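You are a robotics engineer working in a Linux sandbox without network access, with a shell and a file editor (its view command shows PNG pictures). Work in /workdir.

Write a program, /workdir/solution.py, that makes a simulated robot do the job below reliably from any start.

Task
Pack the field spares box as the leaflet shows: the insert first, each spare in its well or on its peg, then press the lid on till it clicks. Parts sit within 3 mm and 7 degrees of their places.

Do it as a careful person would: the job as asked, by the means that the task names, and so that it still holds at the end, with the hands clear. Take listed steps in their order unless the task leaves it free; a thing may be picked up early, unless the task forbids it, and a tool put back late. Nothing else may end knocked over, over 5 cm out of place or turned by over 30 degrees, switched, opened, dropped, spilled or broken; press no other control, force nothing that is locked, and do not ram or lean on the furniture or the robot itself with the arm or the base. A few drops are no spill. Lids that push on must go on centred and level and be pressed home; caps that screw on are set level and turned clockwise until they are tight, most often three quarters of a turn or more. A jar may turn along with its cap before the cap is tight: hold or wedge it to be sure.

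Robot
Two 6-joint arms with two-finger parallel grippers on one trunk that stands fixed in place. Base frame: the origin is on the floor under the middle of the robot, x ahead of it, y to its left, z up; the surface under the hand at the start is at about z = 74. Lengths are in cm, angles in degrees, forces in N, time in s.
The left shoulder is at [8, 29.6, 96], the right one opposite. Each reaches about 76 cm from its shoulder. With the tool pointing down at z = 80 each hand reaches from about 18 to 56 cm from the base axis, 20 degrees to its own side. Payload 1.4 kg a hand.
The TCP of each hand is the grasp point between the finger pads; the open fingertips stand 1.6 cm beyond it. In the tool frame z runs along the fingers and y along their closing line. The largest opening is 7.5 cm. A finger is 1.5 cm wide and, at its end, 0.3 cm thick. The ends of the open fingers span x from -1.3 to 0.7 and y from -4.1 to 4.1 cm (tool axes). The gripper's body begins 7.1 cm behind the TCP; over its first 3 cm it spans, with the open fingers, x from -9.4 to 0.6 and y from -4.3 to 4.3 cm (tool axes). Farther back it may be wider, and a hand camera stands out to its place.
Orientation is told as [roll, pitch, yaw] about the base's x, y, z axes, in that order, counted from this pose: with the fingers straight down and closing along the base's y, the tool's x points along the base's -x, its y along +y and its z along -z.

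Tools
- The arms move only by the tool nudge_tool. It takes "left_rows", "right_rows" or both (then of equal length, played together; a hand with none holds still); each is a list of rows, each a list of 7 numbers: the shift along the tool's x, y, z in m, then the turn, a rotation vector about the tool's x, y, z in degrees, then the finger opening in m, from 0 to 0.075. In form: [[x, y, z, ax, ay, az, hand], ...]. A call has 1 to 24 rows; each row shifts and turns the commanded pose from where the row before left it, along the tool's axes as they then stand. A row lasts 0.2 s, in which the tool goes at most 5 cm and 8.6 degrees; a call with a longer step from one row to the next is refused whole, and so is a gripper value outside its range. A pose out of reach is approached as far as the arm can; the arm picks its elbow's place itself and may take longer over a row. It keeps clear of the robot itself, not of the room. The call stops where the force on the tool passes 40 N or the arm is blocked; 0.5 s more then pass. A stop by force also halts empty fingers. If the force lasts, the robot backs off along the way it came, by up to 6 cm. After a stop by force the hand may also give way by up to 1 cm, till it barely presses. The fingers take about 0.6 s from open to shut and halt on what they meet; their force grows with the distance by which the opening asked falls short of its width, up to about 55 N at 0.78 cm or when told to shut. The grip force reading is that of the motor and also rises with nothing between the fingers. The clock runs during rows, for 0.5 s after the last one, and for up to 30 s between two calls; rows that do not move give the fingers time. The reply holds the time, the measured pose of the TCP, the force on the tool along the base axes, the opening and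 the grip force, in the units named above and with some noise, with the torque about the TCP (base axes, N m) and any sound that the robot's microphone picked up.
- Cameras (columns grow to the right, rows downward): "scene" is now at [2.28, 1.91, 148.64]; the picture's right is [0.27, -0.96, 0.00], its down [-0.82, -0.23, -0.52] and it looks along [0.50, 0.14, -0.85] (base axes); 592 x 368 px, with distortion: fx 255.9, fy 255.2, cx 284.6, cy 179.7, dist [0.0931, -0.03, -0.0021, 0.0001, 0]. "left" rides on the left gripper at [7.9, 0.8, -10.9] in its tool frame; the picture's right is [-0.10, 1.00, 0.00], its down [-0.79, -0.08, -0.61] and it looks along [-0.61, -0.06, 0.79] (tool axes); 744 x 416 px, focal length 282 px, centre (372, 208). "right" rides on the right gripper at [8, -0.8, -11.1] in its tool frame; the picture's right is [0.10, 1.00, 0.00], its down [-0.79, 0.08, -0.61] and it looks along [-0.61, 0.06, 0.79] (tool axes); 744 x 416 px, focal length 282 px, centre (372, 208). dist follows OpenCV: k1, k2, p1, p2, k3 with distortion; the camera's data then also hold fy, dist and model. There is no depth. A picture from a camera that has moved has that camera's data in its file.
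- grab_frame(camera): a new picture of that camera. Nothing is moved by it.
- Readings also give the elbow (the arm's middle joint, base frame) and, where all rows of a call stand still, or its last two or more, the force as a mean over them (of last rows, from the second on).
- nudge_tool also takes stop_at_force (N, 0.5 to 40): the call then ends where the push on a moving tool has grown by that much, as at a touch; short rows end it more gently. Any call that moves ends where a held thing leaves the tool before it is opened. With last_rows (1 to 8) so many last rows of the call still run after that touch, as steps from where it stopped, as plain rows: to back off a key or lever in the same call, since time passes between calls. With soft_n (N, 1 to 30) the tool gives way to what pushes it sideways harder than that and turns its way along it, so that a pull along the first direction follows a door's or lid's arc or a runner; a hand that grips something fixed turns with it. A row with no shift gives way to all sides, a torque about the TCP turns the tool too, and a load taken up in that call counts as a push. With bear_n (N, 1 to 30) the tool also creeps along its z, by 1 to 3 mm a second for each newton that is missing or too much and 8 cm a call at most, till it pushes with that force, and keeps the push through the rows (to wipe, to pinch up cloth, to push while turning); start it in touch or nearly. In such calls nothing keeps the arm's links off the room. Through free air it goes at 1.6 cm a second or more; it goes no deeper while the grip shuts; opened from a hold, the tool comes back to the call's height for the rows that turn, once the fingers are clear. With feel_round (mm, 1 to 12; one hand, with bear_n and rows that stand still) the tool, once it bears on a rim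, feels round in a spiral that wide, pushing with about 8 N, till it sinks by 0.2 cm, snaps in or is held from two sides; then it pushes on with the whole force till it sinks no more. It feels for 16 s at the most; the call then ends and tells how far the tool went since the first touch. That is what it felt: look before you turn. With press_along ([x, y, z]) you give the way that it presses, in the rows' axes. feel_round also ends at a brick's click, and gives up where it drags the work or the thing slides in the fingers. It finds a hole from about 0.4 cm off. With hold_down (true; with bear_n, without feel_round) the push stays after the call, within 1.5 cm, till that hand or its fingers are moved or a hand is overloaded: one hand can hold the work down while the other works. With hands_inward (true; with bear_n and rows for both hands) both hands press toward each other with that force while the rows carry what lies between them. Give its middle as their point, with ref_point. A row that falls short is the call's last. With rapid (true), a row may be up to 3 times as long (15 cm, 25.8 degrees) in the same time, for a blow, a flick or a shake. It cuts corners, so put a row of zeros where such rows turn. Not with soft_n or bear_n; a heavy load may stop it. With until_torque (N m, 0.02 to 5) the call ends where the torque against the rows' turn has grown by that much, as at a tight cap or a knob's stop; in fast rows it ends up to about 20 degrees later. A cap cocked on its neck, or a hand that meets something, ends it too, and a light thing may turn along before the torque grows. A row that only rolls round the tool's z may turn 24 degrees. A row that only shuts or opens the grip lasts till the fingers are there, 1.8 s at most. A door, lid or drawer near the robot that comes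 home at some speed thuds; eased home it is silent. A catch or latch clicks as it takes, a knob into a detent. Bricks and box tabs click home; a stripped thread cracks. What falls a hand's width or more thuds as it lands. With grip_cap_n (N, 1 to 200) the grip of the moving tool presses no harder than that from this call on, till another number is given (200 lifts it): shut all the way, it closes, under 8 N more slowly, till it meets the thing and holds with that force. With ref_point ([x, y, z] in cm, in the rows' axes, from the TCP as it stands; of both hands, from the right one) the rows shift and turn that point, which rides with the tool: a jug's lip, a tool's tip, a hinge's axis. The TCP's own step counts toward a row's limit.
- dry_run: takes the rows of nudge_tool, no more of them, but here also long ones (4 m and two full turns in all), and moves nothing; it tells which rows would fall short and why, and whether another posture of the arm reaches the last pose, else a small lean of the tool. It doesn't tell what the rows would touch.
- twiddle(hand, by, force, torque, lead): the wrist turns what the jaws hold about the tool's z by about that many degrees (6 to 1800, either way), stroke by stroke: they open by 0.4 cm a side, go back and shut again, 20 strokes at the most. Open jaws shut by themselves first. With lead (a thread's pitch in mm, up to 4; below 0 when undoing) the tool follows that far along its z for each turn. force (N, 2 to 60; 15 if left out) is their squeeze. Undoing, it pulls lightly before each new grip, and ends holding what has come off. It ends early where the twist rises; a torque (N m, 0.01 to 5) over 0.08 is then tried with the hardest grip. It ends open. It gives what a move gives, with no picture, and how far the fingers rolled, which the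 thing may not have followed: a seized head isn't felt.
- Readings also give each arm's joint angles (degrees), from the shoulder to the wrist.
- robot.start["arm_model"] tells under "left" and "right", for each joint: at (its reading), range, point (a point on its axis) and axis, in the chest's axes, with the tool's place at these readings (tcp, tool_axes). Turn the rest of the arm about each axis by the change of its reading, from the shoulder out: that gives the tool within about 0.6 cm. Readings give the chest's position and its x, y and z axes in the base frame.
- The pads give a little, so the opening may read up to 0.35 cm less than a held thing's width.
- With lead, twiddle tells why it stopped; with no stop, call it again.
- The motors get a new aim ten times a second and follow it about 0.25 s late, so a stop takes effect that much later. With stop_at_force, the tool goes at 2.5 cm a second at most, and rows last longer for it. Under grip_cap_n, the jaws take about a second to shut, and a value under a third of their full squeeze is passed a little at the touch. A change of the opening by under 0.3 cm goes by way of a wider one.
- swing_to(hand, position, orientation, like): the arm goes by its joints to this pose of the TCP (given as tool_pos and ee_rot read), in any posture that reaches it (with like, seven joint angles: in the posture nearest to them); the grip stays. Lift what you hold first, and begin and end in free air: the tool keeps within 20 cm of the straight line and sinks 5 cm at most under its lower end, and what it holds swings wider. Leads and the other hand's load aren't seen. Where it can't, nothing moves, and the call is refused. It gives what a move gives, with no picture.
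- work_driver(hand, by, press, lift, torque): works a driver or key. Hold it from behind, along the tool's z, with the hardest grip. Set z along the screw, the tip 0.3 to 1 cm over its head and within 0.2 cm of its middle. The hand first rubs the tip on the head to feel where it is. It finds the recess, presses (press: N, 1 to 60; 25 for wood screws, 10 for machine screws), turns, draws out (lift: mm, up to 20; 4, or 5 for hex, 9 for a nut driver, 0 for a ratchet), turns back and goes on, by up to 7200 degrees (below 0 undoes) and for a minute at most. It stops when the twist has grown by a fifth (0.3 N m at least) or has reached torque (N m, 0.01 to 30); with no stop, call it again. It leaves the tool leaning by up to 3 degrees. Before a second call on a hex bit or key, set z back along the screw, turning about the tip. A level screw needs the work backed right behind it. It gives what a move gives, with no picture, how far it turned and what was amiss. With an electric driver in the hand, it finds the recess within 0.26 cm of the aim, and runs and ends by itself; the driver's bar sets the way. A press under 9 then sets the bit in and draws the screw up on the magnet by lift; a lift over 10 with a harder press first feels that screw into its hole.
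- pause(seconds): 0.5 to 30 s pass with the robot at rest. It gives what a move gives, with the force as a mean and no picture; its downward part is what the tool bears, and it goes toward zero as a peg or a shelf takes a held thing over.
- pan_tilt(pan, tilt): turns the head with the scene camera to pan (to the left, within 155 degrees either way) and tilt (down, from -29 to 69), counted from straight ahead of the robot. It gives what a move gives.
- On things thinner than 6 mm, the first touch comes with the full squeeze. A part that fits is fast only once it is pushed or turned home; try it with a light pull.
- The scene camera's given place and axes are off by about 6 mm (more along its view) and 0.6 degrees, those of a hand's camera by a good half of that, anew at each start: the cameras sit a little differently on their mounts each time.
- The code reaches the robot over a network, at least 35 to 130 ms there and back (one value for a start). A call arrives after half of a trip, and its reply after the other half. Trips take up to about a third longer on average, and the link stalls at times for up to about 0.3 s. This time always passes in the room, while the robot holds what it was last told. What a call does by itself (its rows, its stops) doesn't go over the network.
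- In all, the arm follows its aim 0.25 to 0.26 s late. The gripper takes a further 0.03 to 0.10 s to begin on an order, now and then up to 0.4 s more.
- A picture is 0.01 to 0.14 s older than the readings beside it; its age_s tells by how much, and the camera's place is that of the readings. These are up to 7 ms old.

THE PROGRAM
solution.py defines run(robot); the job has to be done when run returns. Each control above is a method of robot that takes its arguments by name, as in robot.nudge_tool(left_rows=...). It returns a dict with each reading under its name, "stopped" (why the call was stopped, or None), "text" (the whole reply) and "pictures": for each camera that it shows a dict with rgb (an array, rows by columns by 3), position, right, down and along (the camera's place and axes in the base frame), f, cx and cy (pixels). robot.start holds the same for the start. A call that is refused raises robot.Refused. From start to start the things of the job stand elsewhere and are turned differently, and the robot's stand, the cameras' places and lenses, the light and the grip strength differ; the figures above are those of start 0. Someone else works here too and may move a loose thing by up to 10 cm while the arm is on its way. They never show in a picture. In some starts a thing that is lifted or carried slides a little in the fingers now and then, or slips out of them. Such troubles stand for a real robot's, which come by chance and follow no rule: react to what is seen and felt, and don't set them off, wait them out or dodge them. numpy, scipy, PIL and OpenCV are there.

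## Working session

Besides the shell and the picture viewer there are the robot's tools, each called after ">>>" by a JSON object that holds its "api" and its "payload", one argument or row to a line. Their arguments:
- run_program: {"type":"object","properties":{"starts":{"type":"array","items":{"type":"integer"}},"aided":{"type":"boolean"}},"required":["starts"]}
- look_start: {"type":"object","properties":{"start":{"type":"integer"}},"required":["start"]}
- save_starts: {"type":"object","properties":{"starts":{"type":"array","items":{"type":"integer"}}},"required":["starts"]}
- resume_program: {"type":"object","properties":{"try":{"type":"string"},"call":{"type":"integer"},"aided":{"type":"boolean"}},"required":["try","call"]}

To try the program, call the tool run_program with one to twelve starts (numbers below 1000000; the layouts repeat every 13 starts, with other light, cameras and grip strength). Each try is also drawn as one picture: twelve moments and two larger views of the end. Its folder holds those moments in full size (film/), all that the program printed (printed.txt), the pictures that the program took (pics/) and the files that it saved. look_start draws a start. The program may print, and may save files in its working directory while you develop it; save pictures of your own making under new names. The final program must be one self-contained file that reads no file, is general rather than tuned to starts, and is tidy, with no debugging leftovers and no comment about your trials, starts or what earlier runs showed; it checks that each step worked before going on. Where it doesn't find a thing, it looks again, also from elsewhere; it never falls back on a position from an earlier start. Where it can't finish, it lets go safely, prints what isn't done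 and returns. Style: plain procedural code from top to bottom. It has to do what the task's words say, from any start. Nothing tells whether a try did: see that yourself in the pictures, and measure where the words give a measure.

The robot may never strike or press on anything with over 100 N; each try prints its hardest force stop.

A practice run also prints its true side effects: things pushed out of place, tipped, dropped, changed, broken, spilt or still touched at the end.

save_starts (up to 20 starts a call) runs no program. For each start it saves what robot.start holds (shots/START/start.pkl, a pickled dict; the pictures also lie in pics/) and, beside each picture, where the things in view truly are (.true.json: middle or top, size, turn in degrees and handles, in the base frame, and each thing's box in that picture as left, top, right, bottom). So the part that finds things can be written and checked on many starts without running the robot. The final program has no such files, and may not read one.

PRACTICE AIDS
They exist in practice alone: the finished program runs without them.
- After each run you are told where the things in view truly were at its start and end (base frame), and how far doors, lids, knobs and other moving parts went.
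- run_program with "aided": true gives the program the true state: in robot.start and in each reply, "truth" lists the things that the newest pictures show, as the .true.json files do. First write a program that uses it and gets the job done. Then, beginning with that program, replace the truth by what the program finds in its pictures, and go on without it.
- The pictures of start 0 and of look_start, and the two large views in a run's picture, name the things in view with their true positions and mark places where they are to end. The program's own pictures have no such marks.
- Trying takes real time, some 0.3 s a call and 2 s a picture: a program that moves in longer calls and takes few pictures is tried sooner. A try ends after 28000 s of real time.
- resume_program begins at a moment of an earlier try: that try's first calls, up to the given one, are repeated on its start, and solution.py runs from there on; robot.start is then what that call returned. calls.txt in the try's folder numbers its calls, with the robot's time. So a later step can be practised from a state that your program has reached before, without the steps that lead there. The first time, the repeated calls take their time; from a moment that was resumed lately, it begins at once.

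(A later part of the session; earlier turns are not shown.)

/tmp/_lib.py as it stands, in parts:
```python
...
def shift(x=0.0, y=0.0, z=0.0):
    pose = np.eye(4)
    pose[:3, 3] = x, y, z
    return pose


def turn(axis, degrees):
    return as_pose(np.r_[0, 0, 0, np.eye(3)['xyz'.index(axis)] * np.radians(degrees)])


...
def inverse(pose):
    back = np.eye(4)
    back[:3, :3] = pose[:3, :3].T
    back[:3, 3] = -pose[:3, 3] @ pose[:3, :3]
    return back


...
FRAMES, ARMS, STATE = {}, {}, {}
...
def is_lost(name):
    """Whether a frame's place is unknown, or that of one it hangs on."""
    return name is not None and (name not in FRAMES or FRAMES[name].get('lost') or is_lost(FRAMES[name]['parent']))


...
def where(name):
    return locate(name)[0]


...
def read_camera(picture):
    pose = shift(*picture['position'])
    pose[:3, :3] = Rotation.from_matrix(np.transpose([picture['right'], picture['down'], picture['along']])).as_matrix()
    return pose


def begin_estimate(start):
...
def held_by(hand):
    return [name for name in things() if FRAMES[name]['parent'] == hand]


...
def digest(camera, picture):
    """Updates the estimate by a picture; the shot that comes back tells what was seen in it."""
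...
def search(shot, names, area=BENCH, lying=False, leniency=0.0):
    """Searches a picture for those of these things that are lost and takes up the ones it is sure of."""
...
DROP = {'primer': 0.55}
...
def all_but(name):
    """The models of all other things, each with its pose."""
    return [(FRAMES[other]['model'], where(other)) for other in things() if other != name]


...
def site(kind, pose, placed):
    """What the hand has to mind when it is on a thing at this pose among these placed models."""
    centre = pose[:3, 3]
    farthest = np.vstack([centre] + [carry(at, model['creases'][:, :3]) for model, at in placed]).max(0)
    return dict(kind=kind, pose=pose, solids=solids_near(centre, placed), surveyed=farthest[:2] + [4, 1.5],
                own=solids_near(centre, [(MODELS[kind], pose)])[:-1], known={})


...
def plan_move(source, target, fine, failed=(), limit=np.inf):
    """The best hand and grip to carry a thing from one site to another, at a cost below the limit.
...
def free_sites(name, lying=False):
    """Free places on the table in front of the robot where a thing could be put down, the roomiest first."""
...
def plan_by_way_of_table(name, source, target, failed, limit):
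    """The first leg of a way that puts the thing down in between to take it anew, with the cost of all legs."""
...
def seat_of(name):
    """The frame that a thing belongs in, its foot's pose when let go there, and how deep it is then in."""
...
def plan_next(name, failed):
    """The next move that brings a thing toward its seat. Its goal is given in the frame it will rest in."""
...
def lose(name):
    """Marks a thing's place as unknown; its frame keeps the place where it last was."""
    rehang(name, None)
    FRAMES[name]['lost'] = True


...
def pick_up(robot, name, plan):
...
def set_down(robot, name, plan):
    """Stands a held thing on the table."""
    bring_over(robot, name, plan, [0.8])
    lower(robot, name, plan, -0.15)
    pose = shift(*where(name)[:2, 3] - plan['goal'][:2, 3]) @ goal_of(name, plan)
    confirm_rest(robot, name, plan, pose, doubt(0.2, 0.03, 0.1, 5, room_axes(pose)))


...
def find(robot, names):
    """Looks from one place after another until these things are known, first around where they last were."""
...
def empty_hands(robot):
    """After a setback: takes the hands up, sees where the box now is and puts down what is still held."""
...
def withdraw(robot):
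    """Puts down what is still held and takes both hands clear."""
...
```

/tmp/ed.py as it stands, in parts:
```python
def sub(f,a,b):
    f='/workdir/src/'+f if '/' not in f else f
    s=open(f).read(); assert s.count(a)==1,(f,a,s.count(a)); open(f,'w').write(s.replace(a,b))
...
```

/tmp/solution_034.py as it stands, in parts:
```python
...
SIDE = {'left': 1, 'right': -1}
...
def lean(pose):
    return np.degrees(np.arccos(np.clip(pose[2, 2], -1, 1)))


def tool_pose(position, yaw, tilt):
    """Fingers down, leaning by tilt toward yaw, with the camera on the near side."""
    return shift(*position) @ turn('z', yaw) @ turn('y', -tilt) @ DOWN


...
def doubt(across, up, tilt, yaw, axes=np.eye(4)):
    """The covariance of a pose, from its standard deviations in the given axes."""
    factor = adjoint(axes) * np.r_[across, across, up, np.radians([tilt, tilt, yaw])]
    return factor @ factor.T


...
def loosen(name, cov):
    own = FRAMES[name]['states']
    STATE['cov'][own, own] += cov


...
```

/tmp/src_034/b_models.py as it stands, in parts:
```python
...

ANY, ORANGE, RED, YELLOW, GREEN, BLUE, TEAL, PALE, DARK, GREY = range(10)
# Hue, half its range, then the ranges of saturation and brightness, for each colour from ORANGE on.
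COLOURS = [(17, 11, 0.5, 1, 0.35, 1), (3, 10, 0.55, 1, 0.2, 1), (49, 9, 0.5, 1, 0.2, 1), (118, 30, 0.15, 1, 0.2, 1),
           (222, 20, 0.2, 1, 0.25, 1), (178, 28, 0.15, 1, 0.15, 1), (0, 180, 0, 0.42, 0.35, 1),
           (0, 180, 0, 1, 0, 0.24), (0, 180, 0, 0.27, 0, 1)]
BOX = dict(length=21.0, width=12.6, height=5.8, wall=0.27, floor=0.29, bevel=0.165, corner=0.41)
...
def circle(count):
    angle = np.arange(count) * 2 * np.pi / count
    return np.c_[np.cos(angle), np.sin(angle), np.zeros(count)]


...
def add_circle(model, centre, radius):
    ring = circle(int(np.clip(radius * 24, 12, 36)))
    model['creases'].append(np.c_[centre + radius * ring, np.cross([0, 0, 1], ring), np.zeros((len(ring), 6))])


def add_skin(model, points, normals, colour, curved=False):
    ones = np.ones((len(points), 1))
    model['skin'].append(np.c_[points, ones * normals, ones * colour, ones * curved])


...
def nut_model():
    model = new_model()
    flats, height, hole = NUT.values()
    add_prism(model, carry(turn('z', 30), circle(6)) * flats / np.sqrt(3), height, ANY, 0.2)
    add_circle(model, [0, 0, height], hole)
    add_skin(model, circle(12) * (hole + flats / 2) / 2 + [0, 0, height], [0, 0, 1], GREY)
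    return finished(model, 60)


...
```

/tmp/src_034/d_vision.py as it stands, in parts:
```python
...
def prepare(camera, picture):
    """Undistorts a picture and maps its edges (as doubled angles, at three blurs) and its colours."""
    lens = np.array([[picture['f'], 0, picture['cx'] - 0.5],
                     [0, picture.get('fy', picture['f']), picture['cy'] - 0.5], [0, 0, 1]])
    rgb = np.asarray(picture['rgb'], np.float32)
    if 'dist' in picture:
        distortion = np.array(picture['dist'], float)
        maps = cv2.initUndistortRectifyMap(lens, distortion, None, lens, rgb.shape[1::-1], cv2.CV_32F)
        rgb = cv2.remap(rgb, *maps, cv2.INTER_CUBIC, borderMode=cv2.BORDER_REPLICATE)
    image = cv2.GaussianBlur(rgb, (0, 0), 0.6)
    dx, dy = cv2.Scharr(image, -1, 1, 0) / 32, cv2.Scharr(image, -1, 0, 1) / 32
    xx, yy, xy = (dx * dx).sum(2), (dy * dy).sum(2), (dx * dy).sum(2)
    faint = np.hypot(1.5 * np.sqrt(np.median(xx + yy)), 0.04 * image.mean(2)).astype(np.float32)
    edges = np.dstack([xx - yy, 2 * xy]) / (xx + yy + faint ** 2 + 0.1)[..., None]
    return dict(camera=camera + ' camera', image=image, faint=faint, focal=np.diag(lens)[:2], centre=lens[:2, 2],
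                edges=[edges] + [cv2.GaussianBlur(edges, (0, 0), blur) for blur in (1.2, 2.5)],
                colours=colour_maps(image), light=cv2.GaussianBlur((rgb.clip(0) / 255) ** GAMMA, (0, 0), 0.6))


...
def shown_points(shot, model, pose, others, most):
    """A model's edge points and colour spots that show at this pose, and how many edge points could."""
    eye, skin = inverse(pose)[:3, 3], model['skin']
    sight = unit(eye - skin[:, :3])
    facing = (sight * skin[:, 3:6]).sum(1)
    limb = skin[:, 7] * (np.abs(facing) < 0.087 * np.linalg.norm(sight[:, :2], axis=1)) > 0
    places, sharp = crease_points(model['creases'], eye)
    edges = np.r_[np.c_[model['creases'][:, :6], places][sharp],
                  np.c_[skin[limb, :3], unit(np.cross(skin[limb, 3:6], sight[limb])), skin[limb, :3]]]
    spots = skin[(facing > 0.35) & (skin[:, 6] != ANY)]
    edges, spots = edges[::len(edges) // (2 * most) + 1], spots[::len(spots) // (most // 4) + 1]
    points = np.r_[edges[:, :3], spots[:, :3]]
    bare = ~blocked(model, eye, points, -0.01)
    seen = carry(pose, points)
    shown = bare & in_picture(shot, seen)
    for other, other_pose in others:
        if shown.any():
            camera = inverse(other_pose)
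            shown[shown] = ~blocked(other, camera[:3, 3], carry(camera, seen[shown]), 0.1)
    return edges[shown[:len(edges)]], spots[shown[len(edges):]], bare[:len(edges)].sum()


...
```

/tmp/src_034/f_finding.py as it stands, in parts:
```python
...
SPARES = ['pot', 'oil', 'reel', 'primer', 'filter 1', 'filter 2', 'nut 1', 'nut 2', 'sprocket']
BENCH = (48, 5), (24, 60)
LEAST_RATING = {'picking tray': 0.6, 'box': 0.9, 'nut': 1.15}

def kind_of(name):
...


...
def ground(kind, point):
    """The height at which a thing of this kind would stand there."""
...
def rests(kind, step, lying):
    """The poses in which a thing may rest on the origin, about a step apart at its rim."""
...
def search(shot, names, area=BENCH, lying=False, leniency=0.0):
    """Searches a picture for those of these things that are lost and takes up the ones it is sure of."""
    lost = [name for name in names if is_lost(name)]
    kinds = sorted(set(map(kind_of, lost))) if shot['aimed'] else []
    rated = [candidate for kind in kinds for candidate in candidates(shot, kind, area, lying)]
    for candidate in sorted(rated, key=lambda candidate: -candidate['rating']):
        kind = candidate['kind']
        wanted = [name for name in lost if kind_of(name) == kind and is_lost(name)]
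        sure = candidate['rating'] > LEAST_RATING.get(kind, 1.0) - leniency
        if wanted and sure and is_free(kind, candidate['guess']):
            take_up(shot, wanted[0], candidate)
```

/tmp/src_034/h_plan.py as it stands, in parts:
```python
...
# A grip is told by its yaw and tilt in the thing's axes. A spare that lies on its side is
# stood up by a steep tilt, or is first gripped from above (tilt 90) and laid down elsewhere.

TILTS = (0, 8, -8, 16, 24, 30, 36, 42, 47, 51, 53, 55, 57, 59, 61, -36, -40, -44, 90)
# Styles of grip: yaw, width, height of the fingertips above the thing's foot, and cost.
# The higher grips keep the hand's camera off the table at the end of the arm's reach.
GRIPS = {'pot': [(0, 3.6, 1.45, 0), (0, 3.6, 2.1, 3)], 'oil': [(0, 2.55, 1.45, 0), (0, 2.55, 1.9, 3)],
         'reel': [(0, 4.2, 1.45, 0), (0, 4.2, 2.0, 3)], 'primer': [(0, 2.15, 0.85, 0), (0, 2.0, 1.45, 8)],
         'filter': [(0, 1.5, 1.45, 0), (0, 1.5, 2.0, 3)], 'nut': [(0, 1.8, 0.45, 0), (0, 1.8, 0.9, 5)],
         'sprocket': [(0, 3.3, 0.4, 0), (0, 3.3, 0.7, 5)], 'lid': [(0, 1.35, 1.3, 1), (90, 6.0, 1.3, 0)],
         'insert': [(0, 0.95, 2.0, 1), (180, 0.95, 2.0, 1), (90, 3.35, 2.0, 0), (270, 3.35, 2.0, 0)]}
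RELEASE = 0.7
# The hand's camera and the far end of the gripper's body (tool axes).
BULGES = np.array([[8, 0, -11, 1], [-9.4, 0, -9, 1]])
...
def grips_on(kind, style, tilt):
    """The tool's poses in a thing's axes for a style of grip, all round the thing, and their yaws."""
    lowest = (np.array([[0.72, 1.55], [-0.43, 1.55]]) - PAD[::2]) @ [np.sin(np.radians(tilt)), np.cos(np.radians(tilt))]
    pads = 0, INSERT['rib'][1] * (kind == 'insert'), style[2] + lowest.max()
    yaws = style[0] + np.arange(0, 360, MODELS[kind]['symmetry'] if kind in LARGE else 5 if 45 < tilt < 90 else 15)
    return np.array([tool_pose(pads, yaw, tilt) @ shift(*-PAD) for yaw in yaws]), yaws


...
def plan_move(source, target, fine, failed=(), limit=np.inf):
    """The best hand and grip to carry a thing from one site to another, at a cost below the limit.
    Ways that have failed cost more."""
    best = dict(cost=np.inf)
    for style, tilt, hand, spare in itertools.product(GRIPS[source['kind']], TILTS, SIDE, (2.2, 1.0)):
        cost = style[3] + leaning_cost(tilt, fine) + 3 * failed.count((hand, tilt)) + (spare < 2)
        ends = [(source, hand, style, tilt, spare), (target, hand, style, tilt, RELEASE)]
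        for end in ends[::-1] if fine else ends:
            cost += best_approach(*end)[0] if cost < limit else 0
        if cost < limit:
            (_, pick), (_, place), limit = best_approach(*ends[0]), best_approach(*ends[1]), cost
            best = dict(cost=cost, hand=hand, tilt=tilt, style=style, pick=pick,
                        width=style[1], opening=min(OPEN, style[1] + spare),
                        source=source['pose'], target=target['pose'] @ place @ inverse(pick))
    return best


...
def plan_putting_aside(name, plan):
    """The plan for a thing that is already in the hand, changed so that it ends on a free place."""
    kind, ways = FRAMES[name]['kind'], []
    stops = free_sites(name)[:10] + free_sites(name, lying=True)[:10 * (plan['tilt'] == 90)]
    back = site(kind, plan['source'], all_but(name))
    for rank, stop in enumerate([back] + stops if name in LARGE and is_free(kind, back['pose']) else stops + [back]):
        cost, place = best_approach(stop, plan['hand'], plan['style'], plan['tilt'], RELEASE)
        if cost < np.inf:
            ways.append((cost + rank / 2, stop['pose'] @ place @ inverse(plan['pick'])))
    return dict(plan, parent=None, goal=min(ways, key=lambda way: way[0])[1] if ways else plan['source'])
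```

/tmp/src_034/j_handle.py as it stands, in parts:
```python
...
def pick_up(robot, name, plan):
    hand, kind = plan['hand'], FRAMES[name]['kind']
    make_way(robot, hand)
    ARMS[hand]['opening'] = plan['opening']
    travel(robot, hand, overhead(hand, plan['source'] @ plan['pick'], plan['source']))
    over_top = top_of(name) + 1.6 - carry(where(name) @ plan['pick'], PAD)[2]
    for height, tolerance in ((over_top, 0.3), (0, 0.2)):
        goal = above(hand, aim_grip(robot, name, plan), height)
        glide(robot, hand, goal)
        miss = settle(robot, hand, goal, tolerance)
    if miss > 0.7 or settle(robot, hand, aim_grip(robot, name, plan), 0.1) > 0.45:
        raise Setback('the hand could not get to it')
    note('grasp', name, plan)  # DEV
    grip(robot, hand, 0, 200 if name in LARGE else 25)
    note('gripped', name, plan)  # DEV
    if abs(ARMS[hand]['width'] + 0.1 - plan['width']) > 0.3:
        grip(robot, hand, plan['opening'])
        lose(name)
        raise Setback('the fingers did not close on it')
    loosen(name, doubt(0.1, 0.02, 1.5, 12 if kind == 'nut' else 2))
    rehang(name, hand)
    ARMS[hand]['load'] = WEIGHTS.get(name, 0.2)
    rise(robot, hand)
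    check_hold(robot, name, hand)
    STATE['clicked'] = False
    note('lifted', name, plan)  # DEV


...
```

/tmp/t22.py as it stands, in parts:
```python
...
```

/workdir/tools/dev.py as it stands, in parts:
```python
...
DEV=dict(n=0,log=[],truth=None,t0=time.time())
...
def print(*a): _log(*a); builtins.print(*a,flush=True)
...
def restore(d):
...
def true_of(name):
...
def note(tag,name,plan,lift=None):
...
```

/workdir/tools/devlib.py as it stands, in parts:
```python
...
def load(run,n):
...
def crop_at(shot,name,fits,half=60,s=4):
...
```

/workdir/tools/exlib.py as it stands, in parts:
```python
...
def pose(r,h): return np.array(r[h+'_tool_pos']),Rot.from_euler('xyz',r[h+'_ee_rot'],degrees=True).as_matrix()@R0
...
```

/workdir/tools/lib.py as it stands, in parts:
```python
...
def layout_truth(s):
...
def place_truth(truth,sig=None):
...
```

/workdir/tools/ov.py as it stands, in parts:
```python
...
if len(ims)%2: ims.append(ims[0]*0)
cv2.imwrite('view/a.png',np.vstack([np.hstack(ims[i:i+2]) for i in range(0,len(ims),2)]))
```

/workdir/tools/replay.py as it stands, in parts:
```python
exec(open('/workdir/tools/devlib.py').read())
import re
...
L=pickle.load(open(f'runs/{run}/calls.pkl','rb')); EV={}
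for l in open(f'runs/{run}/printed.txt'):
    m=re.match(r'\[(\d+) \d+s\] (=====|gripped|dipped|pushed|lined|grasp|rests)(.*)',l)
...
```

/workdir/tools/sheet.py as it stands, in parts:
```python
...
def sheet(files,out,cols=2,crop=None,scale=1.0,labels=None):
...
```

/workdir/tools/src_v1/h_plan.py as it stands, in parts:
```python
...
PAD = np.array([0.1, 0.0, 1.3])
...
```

```bash
cd /workdir && export OMP_NUM_THREADS=1 && cat > /tmp/t23.py <<'E'
exec(open('/workdir/tools/devlib.py').read())
import re
ims=[];lab=[]
for run,n in (('033_start39',616),('033_start39',673),('033_start39',719),('033_start40',754),('033_start48',None),('033_start41',511)):
    if n is None:
        L=open(f'runs/{run}/printed.txt').read(); i=L.index('===== nut 2 right 55'); n=int(re.search(r'\[(\d+) \d+s\] lifted',L[i:])[1])
    d=load(run,n); shot=digest(d['camera'],d['picture']); name=held_by(d['camera'])[0]
    y=inverse(FRAMES[name]['pose'])[:3,1]
    print(run,n,name,'closing line in nut axes, deg',np.degrees(np.arctan2(y[1],y[0])).round(0)%60,'width',ARMS[d['camera']]['width'])
    ims.append(crop_at(shot,name,{},50,5)); lab.append(f'{run} {n}')
sheet(ims,'view/a.png',cols=3,labels=lab)
E
python3 /tmp/t23.py
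```

```text
033_start39 616 nut 1 closing line in nut axes, deg 30.0 width 1.59
033_start39 673 nut 2 closing line in nut axes, deg 30.0 width 1.6
033_start39 719 nut 2 closing line in nut axes, deg 30.0 width 1.6
033_start40 754 nut 2 closing line in nut axes, deg 9.0 width 1.78
033_start48 696 nut 2 closing line in nut axes, deg 51.0 width 1.76
033_start41 511 nut 1 closing line in nut axes, deg 30.0 width 1.6
```

View /workdir/view/a.png

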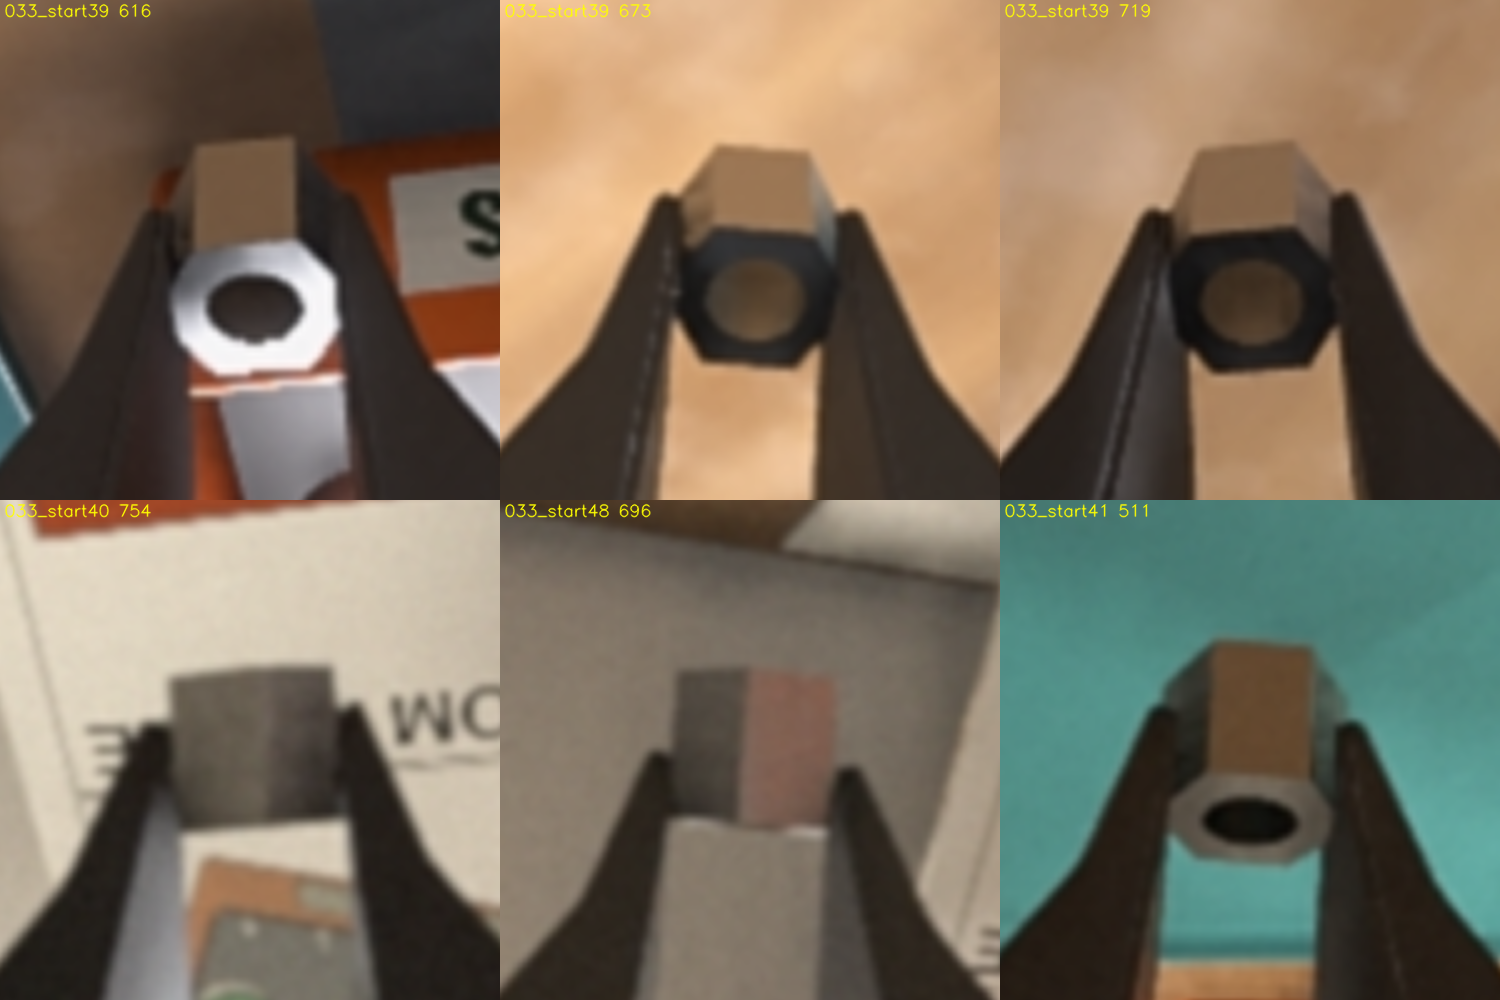

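```bash
cd /workdir && export OMP_NUM_THREADS=1 && python3 - <<'E'
exec(open('/tmp/ed.py').read())
sub('b_models.py','''ANY, ORANGE, RED, YELLOW, GREEN, BLUE, TEAL, PALE, DARK, GREY = range(10)
# Hue, half its range, then the ranges of saturation and brightness, for each colour from ORANGE on.
''','''ANY, ORANGE, RED, YELLOW, GREEN, BLUE, TEAL, PALE, DARK, GREY, STEEL = range(11)
# Hue, half its range, then the ranges of saturation and brightness, for each colour from ORANGE on.
# Steel mirrors its surroundings, so its colour holds only where it faces up.
''')
sub('b_models.py','(0, 180, 0, 1, 0, 0.24), (0, 180, 0, 0.27, 0, 1)]','(0, 180, 0, 1, 0, 0.24), (0, 180, 0, 0.27, 0, 1), (0, 180, 0, 0.27, 0, 1)]')
sub('b_models.py','''height, ANY, 0.2)
    add_circle(model, [0, 0, height], hole)
    add_skin(model, circle(12) * (hole + flats / 2) / 2 + [0, 0, height], [0, 0, 1], GREY)
''','''height, STEEL, 0.2)
    for z in (0, height):
        add_circle(model, [0, 0, z], hole)
    add_skin(model, circle(12) * (hole + flats / 2) / 2 + [0, 0, height], [0, 0, 1], STEEL)
''')
sub('d_vision.py','''    spots = skin[(facing > 0.35) & (skin[:, 6] != ANY)]
''','''    upward = skin[:, 3:6] @ (shot['up'] @ pose[:3, :3]) > 0.8
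    spots = skin[(facing > 0.35) & (skin[:, 6] != ANY) & (upward | (skin[:, 6] != STEEL))]
''')
sub('d_vision.py','''                edges=[edges] + [cv2.GaussianBlur(edges, (0, 0), blur) for blur in (1.2, 2.5)],
''','''                up=read_camera(picture)[2, :3],
                edges=[edges] + [cv2.GaussianBlur(edges, (0, 0), blur) for blur in (1.2, 2.5)],
''')
E
python3 /tmp/t22.py 034_start103 "(36,18)" 506 536 542 545 552 603 610 697 703 754 778
```

```text
506 | up 1.7s (36,18)e0.70c1.0 (41,3)e0.68c1.0 (48,22)e0.40c1.0 (49,22)e0.38c1.0 | lying 9.8s (41,4)e0.64c1.0 (48,23)e0.63c1.0 (40,3)e0.61c1.0 (51,14)e0.63c0.9
536 | up 1.8s (34,23)e0.50c1.0 (33,23)e0.45c0.9 (48,22)e0.41c1.0 (48,22)e0.37c1.0 | lying 9.2s (34,22)e0.91c1.0 (34,24)e0.91c1.0 (35,23)e0.65c1.0 (33,23)e0.63c1.0
542 | up 1.9s (40,5)e0.64c1.0 (34,23)e0.44c1.0 (32,5)e0.37c1.0 (49,33)e0.35c1.0 | lying 9.1s (34,24)e0.80c1.0 (34,23)e0.80c1.0 (39,4)e0.57c1.0 (34,23)e0.52c1.0
545 | up 1.8s (40,4)e0.61c1.0 (53,27)e0.44c1.0 (48,22)e0.46c1.0 (33,23)e0.38c1.0 | lying 9.0s (33,22)e0.76c1.0 (33,24)e0.75c1.0 (48,32)e0.61c1.0 (39,3)e0.60c1.0
552 | up 1.9s (47,22)e0.46c1.0 (48,22)e0.47c1.0 (33,23)e0.44c1.0 (48,31)e0.49c0.7 | lying 9.7s (33,22)e0.74c1.0 (33,24)e0.74c1.0 (48,22)e0.64c1.0 (53,26)e0.64c1.0
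603 | up 1.8s (40,4)e0.71c1.0 (34,23)e0.42c1.0 (48,22)e0.46c0.9 (33,23)e0.47c0.9 | lying 9.0s (34,24)e0.92c1.0 (34,22)e0.91c1.0 (35,23)e0.81c1.0 (33,23)e0.66c1.0
610 | up 1.8s (34,23)e0.47c1.0 (54,30)e0.43c1.0 (33,23)e0.48c0.7 (48,33)e0.36c0.9 | lying 9.1s (34,22)e0.94c1.0 (34,24)e0.93c1.0 (35,23)e0.63c1.0 (33,23)e0.62c1.0
697 | up 0.7s (36,24)e0.49c1.0 (47,8)e0.33c1.0 (49,7)e0.28c1.0 (41,38)e0.23c1.0 | lying 2.8s (36,24)e0.65c1.0 (36,23)e0.64c1.0 (48,7)e0.50c1.0 (47,9)e0.50c1.0
703 | up 1.9s (47,22)e0.48c1.0 (33,23)e0.41c1.0 (40,32)e0.36c1.0 (38,32)e0.35c1.0 | lying 9.1s (33,22)e0.69c1.0 (33,24)e0.67c1.0 (53,26)e0.60c1.0 (47,21)e0.58c1.0
754 | up 1.6s (34,23)e0.46c1.0 (48,22)e0.47c0.9 (52,26)e0.38c1.0 (33,23)e0.41c0.9 | lying 8.4s (34,22)e0.89c1.0 (34,24)e0.88c1.0 (33,23)e0.80c1.0 (34,23)e0.80c1.0
778 | up 0.7s (36,24)e0.50c1.0 (47,8)e0.25c1.0 (47,8)e0.24c1.0 (48,0)e0.28c0.9 | lying 2.6s (36,23)e0.64c1.0 (36,24)e0.64c1.0 (46,9)e0.51c1.0 (48,8)e0.50c1.0
```

```bash
cd /workdir && export OMP_NUM_THREADS=1 OPENBLAS_NUM_THREADS=1 && python3 - <<'E'
exec(open('/tmp/ed.py').read())
sub('f_finding.py',"'nut': 1.15}","'nut': 1.15, 'lying nut': 1.27}")
sub('f_finding.py',"LEAST_RATING.get(kind, 1.0) - leniency","LEAST_RATING.get('lying ' * lying + kind, 1.0) - leniency")
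E
cat > tools/lying_test.py <<'E'
exec(open('/workdir/tools/lib.py').read())
def setup(s,upto):
    d=pickle.load(open(f'shots/{s}/start.pkl','rb')); begin_estimate(d)
    TH=layout_truth(s); place_truth(TH)
    for n in ['insert',*SPARES]:
        if n==upto: break
        if not is_lost(n):
            par,seat,_=seat_of(n); FRAMES[n].update(pose=seat@shift(z=-DROP.get(n,0)),parent=par)
s=int(sys.argv[1])
for name in sys.argv[2:]:
  for spot in ((35,21),(44,10),(52,-8),(62,9),(68,-12),(30,-5)):
    txt=''; t0=time.time()
    for yaw in range(0,360,45):
        setup(s,name); k=kind_of(name)
        FRAMES[name]['pose']=shift(*spot,ground(k,spot))@turn('z',yaw)@rests(k,9,True)[0]
        txt+=' '
        for j in range(5):
            try: p=plan_next(name,[])
            except Setback: txt+='NONE'; break
            txt+=f"{p['hand'][0]}{p['tilt']}"+('' if p['parent'] else '>'); FRAMES[name]['pose']=p['target']
            if p['parent']: break
    print(name,spot,f'{time.time()-t0:.0f}s',txt,flush=True)
E
(timeout 570 python3 tools/lying_test.py 12 'nut 2' > /tmp/la.txt 2>&1 & timeout 570 python3 tools/lying_test.py 12 'filter 2' oil > /tmp/lb.txt 2>&1; wait); cat /tmp/la.txt /tmp/lb.txt
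```

```text
nut 2 (35, 21) 24s  l90>r-40>l0 l59 l53>l0 l-40>l0 r-44>l-40>l0 r-40>l0 l53>l0 l57>l0
nut 2 (44, 10) 27s  l90>r-40>l0 l90>r-40>l0 l57>l0 l-36>l0 l-36>l0 l57>l0 r-40>l0 l90>r-40>l0
nut 2 (52, -8) 21s  NONE NONE l-40>l0 r-36>l0 r-36>l0 r-36>l0 r-36>l0 r90>l-40>l0
nut 2 (62, 9) 20s  NONE NONE NONE NONE NONE l53>l0 NONE NONE
nut 2 (68, -12) 20s  NONE NONE NONE NONE r-40>l0 r-36>l0 NONE NONE
nut 2 (30, -5) 24s  r57>l0 l53>l0 l-40>l0 r90>l-40>l0 NONE l90>r-40>l0 r-40>l0 r53>l0
filter 2 (35, 21) 16s  l90>r61>l8 l59>l8 l-40>l8 l-40>l8 r-44>l8 r-40>l8 r-40>l8 l61
filter 2 (44, 10) 20s  l90>r61>l8 l90>r61>l8 l-44>l8 l-40>l8 l-36>l8 l55>l8 r-44>l8 l90>r61>l8
filter 2 (52, -8) 16s  NONE NONE l-40>l8 r59>l8 l-40>l8 r-40>l8 r-40>l8 r90>r61>l8
filter 2 (62, 9) 17s  NONE NONE NONE NONE l-36>l8 r-40>l8 NONE NONE
filter 2 (68, -12) 17s  NONE NONE NONE NONE r-44>l8 r-40>l8 NONE NONE
filter 2 (30, -5) 17s  r59>l8 l59>l8 l-40>l8 r90>r61>l8 NONE l90>r61>l8 r-40>l8 r59>l8
oil (35, 21) 9s  l90>r57>l24 l59>l24 l53>l24 l-40>l24 l-44>l24 r-40>l24 r-40>l24 l59>l24
oil (44, 10) 14s  l90>r57>l24 l90>r57>l24 l-40>l24 l-36>l24 l-36>l24 l53>l24 r-40>l24 l90>r57>l24
oil (52, -8) 10s  NONE NONE l-40>l24 r-44>l24 r-36>l24 r-36>l24 r-36>l24 r90>r53>l24
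oil (62, 9) 11s  NONE NONE NONE l-44>l24 l-40>l24 r-36>l24 NONE NONE
oil (68, -12) 13s  NONE NONE NONE NONE r-40>l24 r-36>l24 NONE NONE
oil (30, -5) 11s  r59>l24 l59>l24 l-36>l24 r90>r53>l24 NONE l90>r57>l24 r-36>l24 r57>l24
```

```bash
cd /workdir && ls tools; cat tools/mk.sh; for f in $(ls -t tools/*.py | xargs grep -l "restore(" | grep -v dev.py | head -2); do echo "## $f"; cat $f | cut -c1-220; done; ls runs/033_start42 | grep cp_ | sort -t_ -k2 -n | tr '\n' ' '; python3 tools/sum.py 033_start42
```

```text
G.json
an5.py
ba.py
ba_ins.py
calib.py
calib_data.py
calls.py
clean.sh
creep.py
dev.py
devlib.py
edge.py
errfit.py
errfit2.py
exlib.py
find_test.py
fix.sh
kin.py
kin0.py
layouts.pkl
lib.py
lying_test.py
mk.sh
ov.py
plan_test.py
rect.py
replay.py
sheet.py
src_v1
sum.py
track.py
#!/bin/bash
# mk.sh [extra files...]: builds solution.py from src plus development files
cd /workdir; cat src/[a-z]_*.py "$@" > solution.py; python3 -c "import ast;ast.parse(open('solution.py').read())" && wc -l solution.py
cp_20_surveyed.pkl cp_37_held.pkl cp_50_hover.pkl cp_74_done.pkl cp_93_held.pkl cp_121_done.pkl cp_136_held.pkl cp_157_hover.pkl cp_176_done.pkl cp_194_held.pkl cp_209_hover.pkl cp_233_done.pkl cp_244_held.pkl cp_266_hover.pkl cp_288_done.pkl cp_302_held.pkl cp_324_done.pkl cp_346_held.pkl cp_364_hover.pkl cp_381_done.pkl cp_397_held.pkl cp_422_done.pkl cp_442_held.pkl cp_459_hover.pkl cp_477_done.pkl cp_496_held.pkl cp_522_done.pkl cp_541_held.pkl cp_566_hover.pkl cp_589_done.pkl cp_605_held.pkl cp_624_hover.pkl cp_648_done.pkl cp_660_held.pkl cp_701_hover.pkl cp_723_done.pkl cp_738_held.pkl cp_773_hover.pkl cp_796_done.pkl cp_824_held.pkl cp_887_hover.pkl cp_905_done.pkl ## 033_start42
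  20 insert l8 c0.6 (51,45)>box w3.36 calls 54 L1 D1 
  74 pot l57 c7.3 (68,12)>Non w3.5 calls 47  
 121 pot l-8 c2.3 (27,5)>ins w3.46 calls 55 L1 D1 
 176 oil l30 c3.6 (46,-10)>ins w2.48 calls 57 L1 D1 
 233 reel l36 c8.7 (35,-12)>ins w4.09 calls 55 L1 D1 
 288 primer r42 c5.0 (67,-24)>Non w2.03 calls 36  
 324 primer l16 c0.9 (33,-10)>ins w2.06 calls 57 L1 D1 
 381 filter 1 r30 c6.1 (57,-13)>Non w1.36 calls 41  
 422 filter 1 l-8 c2.2 (28,-0)>ins w1.36 calls 55 L1 D1 
 477 filter 2 r24 c5.5 (55,-22)>Non w1.4 calls 45  
 522 filter 2 l0 c2.1 (28,-0)>ins w1.36 calls 67 L1 D1 
 589 nut 1 r36 c5.2 (47,-29)>ins w1.61 calls 59 L2 D1 
 648 nut 2 r24 c6.2 (49,-23)>ins w1.61 calls 75 L2 D1 
 723 sprocket l16 c4.2 (39,-2)>ins w3.18 calls 76 L3 D1 
 799 lid l36 c4.7 (65,44)>box w5.92 calls 130 L4 D1 ['heard: snap'] | The lid has clicked home.
```

```bash
cd /workdir && cp /tmp/solution_034.py /workdir/tools/solution_034.py && export OMP_NUM_THREADS=1 OPENBLAS_NUM_THREADS=1 && python3 - <<'E'
exec(open('/tmp/ed.py').read())
sub('h_plan.py','''# stood up by a steep tilt, or is first gripped from above (tilt 90) and laid down elsewhere.

TILTS = (0, 8, -8, 16, 24, 30, 36, 42, 47, 51, 53, 55, 57, 59, 61, -36, -40, -44, 90)
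''','''# stood up by a steep tilt, or is first taken at a still larger tilt and laid down elsewhere.

TILTS = (0, 8, -8, 16, 24, 30, 36, 42, 47, 51, 53, 55, 57, 59, 61, -36, -40, -44)
TURNING_TILTS = (90, -90, -65, 110, 125, 140)
''')
sub('h_plan.py','''RELEASE = 0.7
''','''# A spare that lies across the arm's reach is taken by its two ends.
BY_THE_ENDS = {kind: (0, length, length / 2 - 0.57, 4)
               for kind, length in dict(pot=3.2, oil=4.0, reel=3.1, filter=3.7, nut=1.6).items()}
RELEASE = 0.7
''')
sub('h_plan.py','''    return np.array([tool_pose(pads, yaw, tilt) @ shift(*-PAD) for yaw in yaws]), yaws
''','''    roll = turn('z', 90 * (style == BY_THE_ENDS.get(kind)))
    return np.array([tool_pose(pads, yaw, tilt) @ roll @ shift(*-PAD) for yaw in yaws]), yaws
''')
sub('h_plan.py','''    best = dict(cost=np.inf)
    for style, tilt, hand, spare in itertools.product(GRIPS[source['kind']], TILTS, SIDE, (2.2, 1.0)):
''','''    best, kind = dict(cost=np.inf), source['kind']
    grips = list(itertools.product(GRIPS[kind], TILTS))
    if lean(target['pose']) > 45:
        grips += [(GRIPS[kind][0], tilt) for tilt in TURNING_TILTS]
        grips += [(BY_THE_ENDS[kind], tilt) for tilt in (90, -90) if kind in BY_THE_ENDS]
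    for (style, tilt), hand, spare in itertools.product(grips, SIDE, (2.2, 1.0)):
''')
sub('h_plan.py',"[:10 * (plan['tilt'] == 90)]","[:10 * (plan['tilt'] in TURNING_TILTS)]")
sub('j_handle.py',"loosen(name, doubt(0.1, 0.02, 1.5, 12 if kind == 'nut' else 2))","loosen(name, doubt(0.1, 0.1 if lean(plan['source']) > 45 else 0.02, 1.5, 12 if kind == 'nut' else 2))")
E
sed -i "s/txt+=f\"{p\['hand'\]\[0\]}{p\['tilt'\]}\"+/txt+=f\"{p['hand'][0]}{p['tilt']}{'E'*(p['style']==BY_THE_ENDS.get(k))}\"+/" tools/lying_test.py
(timeout 570 python3 tools/lying_test.py 12 'nut 2' primer > /tmp/la.txt 2>&1 & timeout 570 python3 tools/lying_test.py 12 'filter 2' oil > /tmp/lb.txt 2>&1; wait); cat /tmp/la.txt /tmp/lb.txt
```

```text
nut 2 (35, 21) 25s  l90E>l-40>l0 l59 l53>l0 l-40>l0 l-65>l-40>l0 r-40>l0 l53>l0 l57>l0
nut 2 (44, 10) 28s  l90E>l-40>l0 l90E>l-40>l0 l57>l0 l-36>l0 l-36>l0 l57>l0 r-40>l0 l90E>l-40>l0
nut 2 (52, -8) 26s  r90E>l-40>l0 l90E>l-40>l0 l-40>l0 r-36>l0 r-36>l0 r-36>l0 r-36>l0 r110>l-40>l0
nut 2 (62, 9) 28s  l125>r-40>l0 l90E>l-40>l0 l90E>l-40>l0 NONE NONE l53>l0 l-90E>l-40>l0 NONE
nut 2 (68, -12) 31s  r140>l-40>l0 r140>l-40>l0 r90E>l-40>l0 r90E>l-40>l0 r-40>l0 r-36>l0 r-90E>r-40>l0 r-90E>r-40>l0
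nut 2 (30, -5) 27s  r57>l0 l53>l0 l-40>l0 l-90>l-40>l0 r90E>l-40>l0 l-90>l-40>l0 r-40>l0 r53>l0
primer (35, 21) 15s  l90>l-40>l8 l61 l51>l16 l-40>l8 r-44>l16 r-40>l16 r-40>l16 l57>l16
primer (44, 10) 19s  r125>l-40>l8 l-65>l-40>l8 l-40>l8 l-36>l16 l-40>l16 r-40>l16 r-40>l16 l110>l-40>l8
primer (52, -8) 20s  r110>l-40>l8 r110>l-40>l8 l-40>l8 r55>l16 r-36>l16 r-36>l16 r-36>l16 r110>l-40>l8
primer (62, 9) 20s  l125>l-40>l8 r140>l-40>l8 NONE l-44>l16 l-40>l16 r-36>l16 NONE l125>l-40>l8
primer (68, -12) 19s  r140>l-40>l8 r140>l-40>l8 NONE NONE r-40>l16 r-40>l16 NONE NONE
primer (30, -5) 21s  r57>l16 l-36>l16 l-36>l16 l-90>l-40>l8 l-90>l-40>l8 l-90>l-40>l8 r-40>l16 r53>l16
filter 2 (35, 21) 15s  l90>r61>l8 l59>l8 l-40>l8 l-40>l8 r-44>l8 r-40>l8 r-40>l8 l61
filter 2 (44, 10) 22s  l90E>r61>l8 l90E>r61>l8 l-44>l8 l-40>l8 l-36>l8 l55>l8 r-44>l8 l110>r61>l8
filter 2 (52, -8) 22s  r-90E>r61>l8 l90E>r61>l8 l-40>l8 r59>l8 l-40>l8 r-40>l8 r-40>l8 r-90E>r61>l8
filter 2 (62, 9) 25s  l140>r-40>l8 r140>l59>l8 l90E>r61>l8 NONE l-36>l8 r-40>l8 l-90E>l-40>l8 l125>l59>l8
filter 2 (68, -12) 26s  r140>l59>l8 r140>l59>l8 r90E>l59>l8 r90E>l59>l8 r-44>l8 r-40>l8 r-90E>r61>l8 r-90E>r61>l8
filter 2 (30, -5) 18s  r59>l8 l59>l8 l-40>l8 r90>r61>l8 l-90>l59>l8 l90>r61>l8 r-40>l8 r59>l8
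oil (35, 21) 9s  r-90E>r53>l24 l59>l24 l53>l24 l-40>l24 l-44>l24 r-40>l24 r-40>l24 l59>l24
oil (44, 10) 14s  r-90E>r53>l24 l140>r53>l24 l-40>l24 l-36>l24 l-36>l24 l53>l24 r-40>l24 l125>r53>l24
oil (52, -8) 14s  r-90E>r53>l24 r-90E>r53>l24 l-40>l24 r-44>l24 r-36>l24 r-36>l24 r-36>l24 r-90>r53>l24
oil (62, 9) 17s  l125>r53>l24 l90E>r53>l24 l90E>r53>l24 l-44>l24 l-40>l24 r-36>l24 l-90E>r53>l24 l125>r53>l24
oil (68, -12) 19s  r140>r53>l24 r140>r53>l24 r90E>r53>l24 r90E>r53>l24 r-40>l24 r-36>l24 r-90E>r53>l24 r-90E>r53>l24
oil (30, -5) 13s  r59>l24 l59>l24 l-36>l24 r-90>r53>l24 r-90>r53>l24 r-90>r53>l24 r-36>l24 r57>l24
```

```bash
cd /workdir && cat > tools/scen.py <<'E'
def guarded(robot,step):
    try: step(); return True
    except (Setback,robot.Refused) as t:
        print('  setback',t)
        for _ in range(3):
            try: empty_hands(robot); break
            except (Setback,robot.Refused) as t: print('  setback again',t)
def move(robot,name,plan):
    plan=STATE['plan']=dict(plan,parent=None,goal=plan['target']); note('plan',name,plan)
    print('  move',plan['hand'],plan['tilt'],'ENDS'*(plan['style']==BY_THE_ENDS.get(kind_of(name))),'to',plan['target'][:2,3],f"lean {lean(plan['target']):.0f}")
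    pick_up(robot,name,plan); set_down(robot,name,plan)
def lay(robot,name,spot,yaw):
    k=kind_of(name)
    for _ in range(6):
        find(robot,[name])
        if is_lost(name): return False
        goal=shift(*spot,ground(k,spot))@turn('z',yaw)@rests(k,9,True)[0]
        if lean(where(name))>45 and np.linalg.norm(where(name)[:2,3]-goal[:2,3])<3: return True
        source=site(k,where(name),all_but(name)); target=site(k,goal,all_but(name))
        plan=plan_move(source,target,False)
        if plan['cost']==np.inf:
            for stop in free_sites(name,True):
                plan=plan_move(source,stop,False)
                if plan['cost']<np.inf and plan_move(stop,target,False)['cost']<np.inf: break
            else:
                plan=plan_next(name,[]) if lean(where(name))>45 else plan_by_way_of_table(name,source,site(k,shift(38,0,74),all_but(name)),[],np.inf)
                if plan['cost']==np.inf or plan.get('parent'): return False
        guarded(robot,lambda:move(robot,name,plan))
def recover(robot,name):
    lose(name); failed=[]
    for _ in range(8):
        find(robot,[name])
        if is_lost(name): print('  NOT FOUND'); return
        print('  at',true_of(name))
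        if lean(where(name))<45: print('  STANDS'); return
        try: plan=plan_next(name,failed)
        except Setback: print('  NO PLAN'); return
        if plan['parent']: plan=plan_by_way_of_table(name,site(kind_of(name),where(name),all_but(name)),site(kind_of(name),plan['target'],all_but(name)),failed,np.inf)
        if not guarded(robot,lambda:move(robot,name,plan)): failed.append((plan['hand'],plan['tilt']))
def main(robot):
    restore(pickle.load(open(CP,'rb'))); STATE.setdefault('offered',[])
    for spot,yaw in CASES:
        print('CASE',spot,yaw,'call',DEV['n'])
        if lay(robot,NAME,spot,yaw): print(' laid, call',DEV['n']); recover(robot,NAME)
        else: print(' could not lay it')
        if is_lost(NAME): break
    withdraw(robot)
E
cat > /tmp/case.py <<'E'
CP='/workdir/runs/033_start42/cp_589_done.pkl'; NAME='nut 1'
CASES=[((36,-8),90),((60,-3),90),((69,-12),0),((48,-6),180)]
E
tools/mk.sh tools/dev.py tools/scen.py /tmp/case.py
```

```text
2150 solution.py
```

>>> {"api": "resume_program", "payload": {
  "try": "033_start42",
  "call": 589,
  "aided": true
}}

```text
start 42: the program ran to its end; ended at 1925 s after 740 calls; force stops 0; side effects: none; picture: runs/035_start42/film.png
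truly, at the start (base frame, cm): field spares box middle [44.5, 17.0, 76.9], turned 37.0 degrees; moulded insert middle [49.9, 44.6, 76.4], turned -93.0 degrees; starter cord reel middle [34.8, -12.0, 75.5], turned -99.0 degrees; fuel filter middle [55.1, -21.8, 75.8], turned 55.0 degrees; fuel filter middle [57.1, -13.0, 76.2], turned 79.0 degrees; mixing oil shot middle [46.3, -10.4, 76.4], turned -52.0 degrees; gear grease pot middle [68.0, 11.9, 75.6], turned -155.0 degrees; fuel primer middle [67.1, -23.7, 75.5], turned 60.0 degrees; rim sprocket middle [38.9, -1.7, 74.6], turned 167.0 degrees; long cover nut middle [49.3, -22.8, 74.8], turned -55.0 degrees; long cover nut middle [47.7, -28.8, 74.8], turned -59.0 degrees; spares box lid middle [63.8, 43.9, 75.7], turned -93.0 degrees; lid tray middle [56.9, 44.3, 74.6], turned -93.0 degrees; orange t-shirt middle [53.1, 67.4, 77.6], its own corners (two of the hem, then the upper outer ends) [[45.3, 72.0, 74.6], [62.2, 72.7, 74.7], [58.3, 68.7, 74.6], [50.5, 66.8, 74.5]], the middle of its top edge [62.0, 63.9, 75.7], 18% lying open
truly, at the end (base frame, cm): field spares box middle [45.1, 17.3, 76.9], turned 36.0 degrees; moulded insert middle [45.1, 17.4, 76.4], turned -144.0 degrees; starter cord reel middle [52.3, 19.4, 76.2], turned -58.0 degrees; fuel filter middle [46.7, 22.8, 76.5], turned 170.0 degrees; fuel filter middle [49.5, 24.8, 76.5], turned 107.0 degrees; mixing oil shot middle [48.6, 15.6, 76.7], turned -51.0 degrees; gear grease pot middle [41.0, 10.8, 76.3], turned -125.0 degrees; fuel primer middle [43.3, 20.5, 76.2], turned 144.0 degrees; rim sprocket middle [39.7, -2.7, 74.6], turned 167.0 degrees; long cover nut middle [49.3, -22.8, 74.8], turned -55.0 degrees; long cover nut middle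 [51.0, -5.4, 75.2], turned 122.0 degrees; spares box lid middle [63.8, 43.9, 75.7], turned -93.0 degrees; lid tray middle [56.9, 44.3, 74.6], turned -93.0 degrees; orange t-shirt middle [53.1, 67.4, 77.6], its own corners (two of the hem, then the upper outer ends) [[45.3, 72.0, 74.6], [62.2, 72.7, 74.7], [58.3, 68.7, 74.6], [50.5, 66.8, 74.5]], the middle of its top edge [62.0, 63.9, 75.7], 18% lying open
CASE (36, -8) 90 call 589
  move right 55  to [36.  -8.8] lean 90
 laid, call 630
  at true [36.1, -8.2] z74.0 yaw1.0 tilt90 | est [36.11 -8.82 74.85] yaw-179.5 tilt90.5
  move left -40  to [33. 10.] lean 0
  at true [32.9, 9.7] z74.0 yaw-14.0 tilt0 | est [33.14 10.06 74.  ] yaw165.7 tilt0.0
  STANDS
CASE (60, -3) 90 call 684
  move left 51  to [60.  -3.8] lean 90
 laid, call 734
  at true [59.4, -2.8] z74.0 yaw-178.0 tilt90 | est [59.72 -3.73 75.26] yaw-180.0 tilt89.0
  move left 51  to [33. -5.] lean 0
  setback the fingers did not close on it
  at true [58.8, -4.7] z74.0 yaw96.0 tilt90 | est [60.65 -4.27 75.27] yaw-84.5 tilt90.2
  move right -40  to [28. -5.] lean 0
  at true [27.7, -5.6] z74.0 yaw136.0 tilt180 | est [27.56 -5.27 74.  ] yaw-103.9 tilt0.0
  STANDS
CASE (69, -12) 0 call 851
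  move right 53  to [ 28.  -15.8] lean 90
  move right 140  to [ 68.2 -12. ] lean 90
  setback it is not where it was
  move right 61  to [ 32.43 -10.57] lean 90
  move right 140  to [ 68.2 -12. ] lean 90
 laid, call 1055
  at true [68.7, -11.6] z73.6 yaw-90.0 tilt90 | est [ 67.99 -11.89  74.86] yaw89.5 tilt90.0
  move right 140  to [ 33.  -10.8] lean 90
  at true [32.8, -10.5] z73.6 yaw1.0 tilt90 | est [ 32.67 -10.83  74.86] yaw180.0 tilt90.0
  move right 53  to [33. -0.] lean 0
  at true [32.9, -0.2] z74.0 yaw52.0 tilt0 | est [32.97  0.3  74.  ] yaw168.8 tilt0.0
  STANDS
CASE (48, -6) 180 call 1147
  move right 0  to [ 33. -10.] lean 0
  move left 53  to [27.43 -5.57] lean 90
  move left 53  to [33. -5.] lean 0
  move right -36  to [48.8 -6. ] lean 90
 laid, call 1323
  at true [51.0, -5.4] z74.4 yaw122.0 tilt0 | est [51.08 -5.36 74.41] yaw1.1 tilt0.0
  STANDS
```

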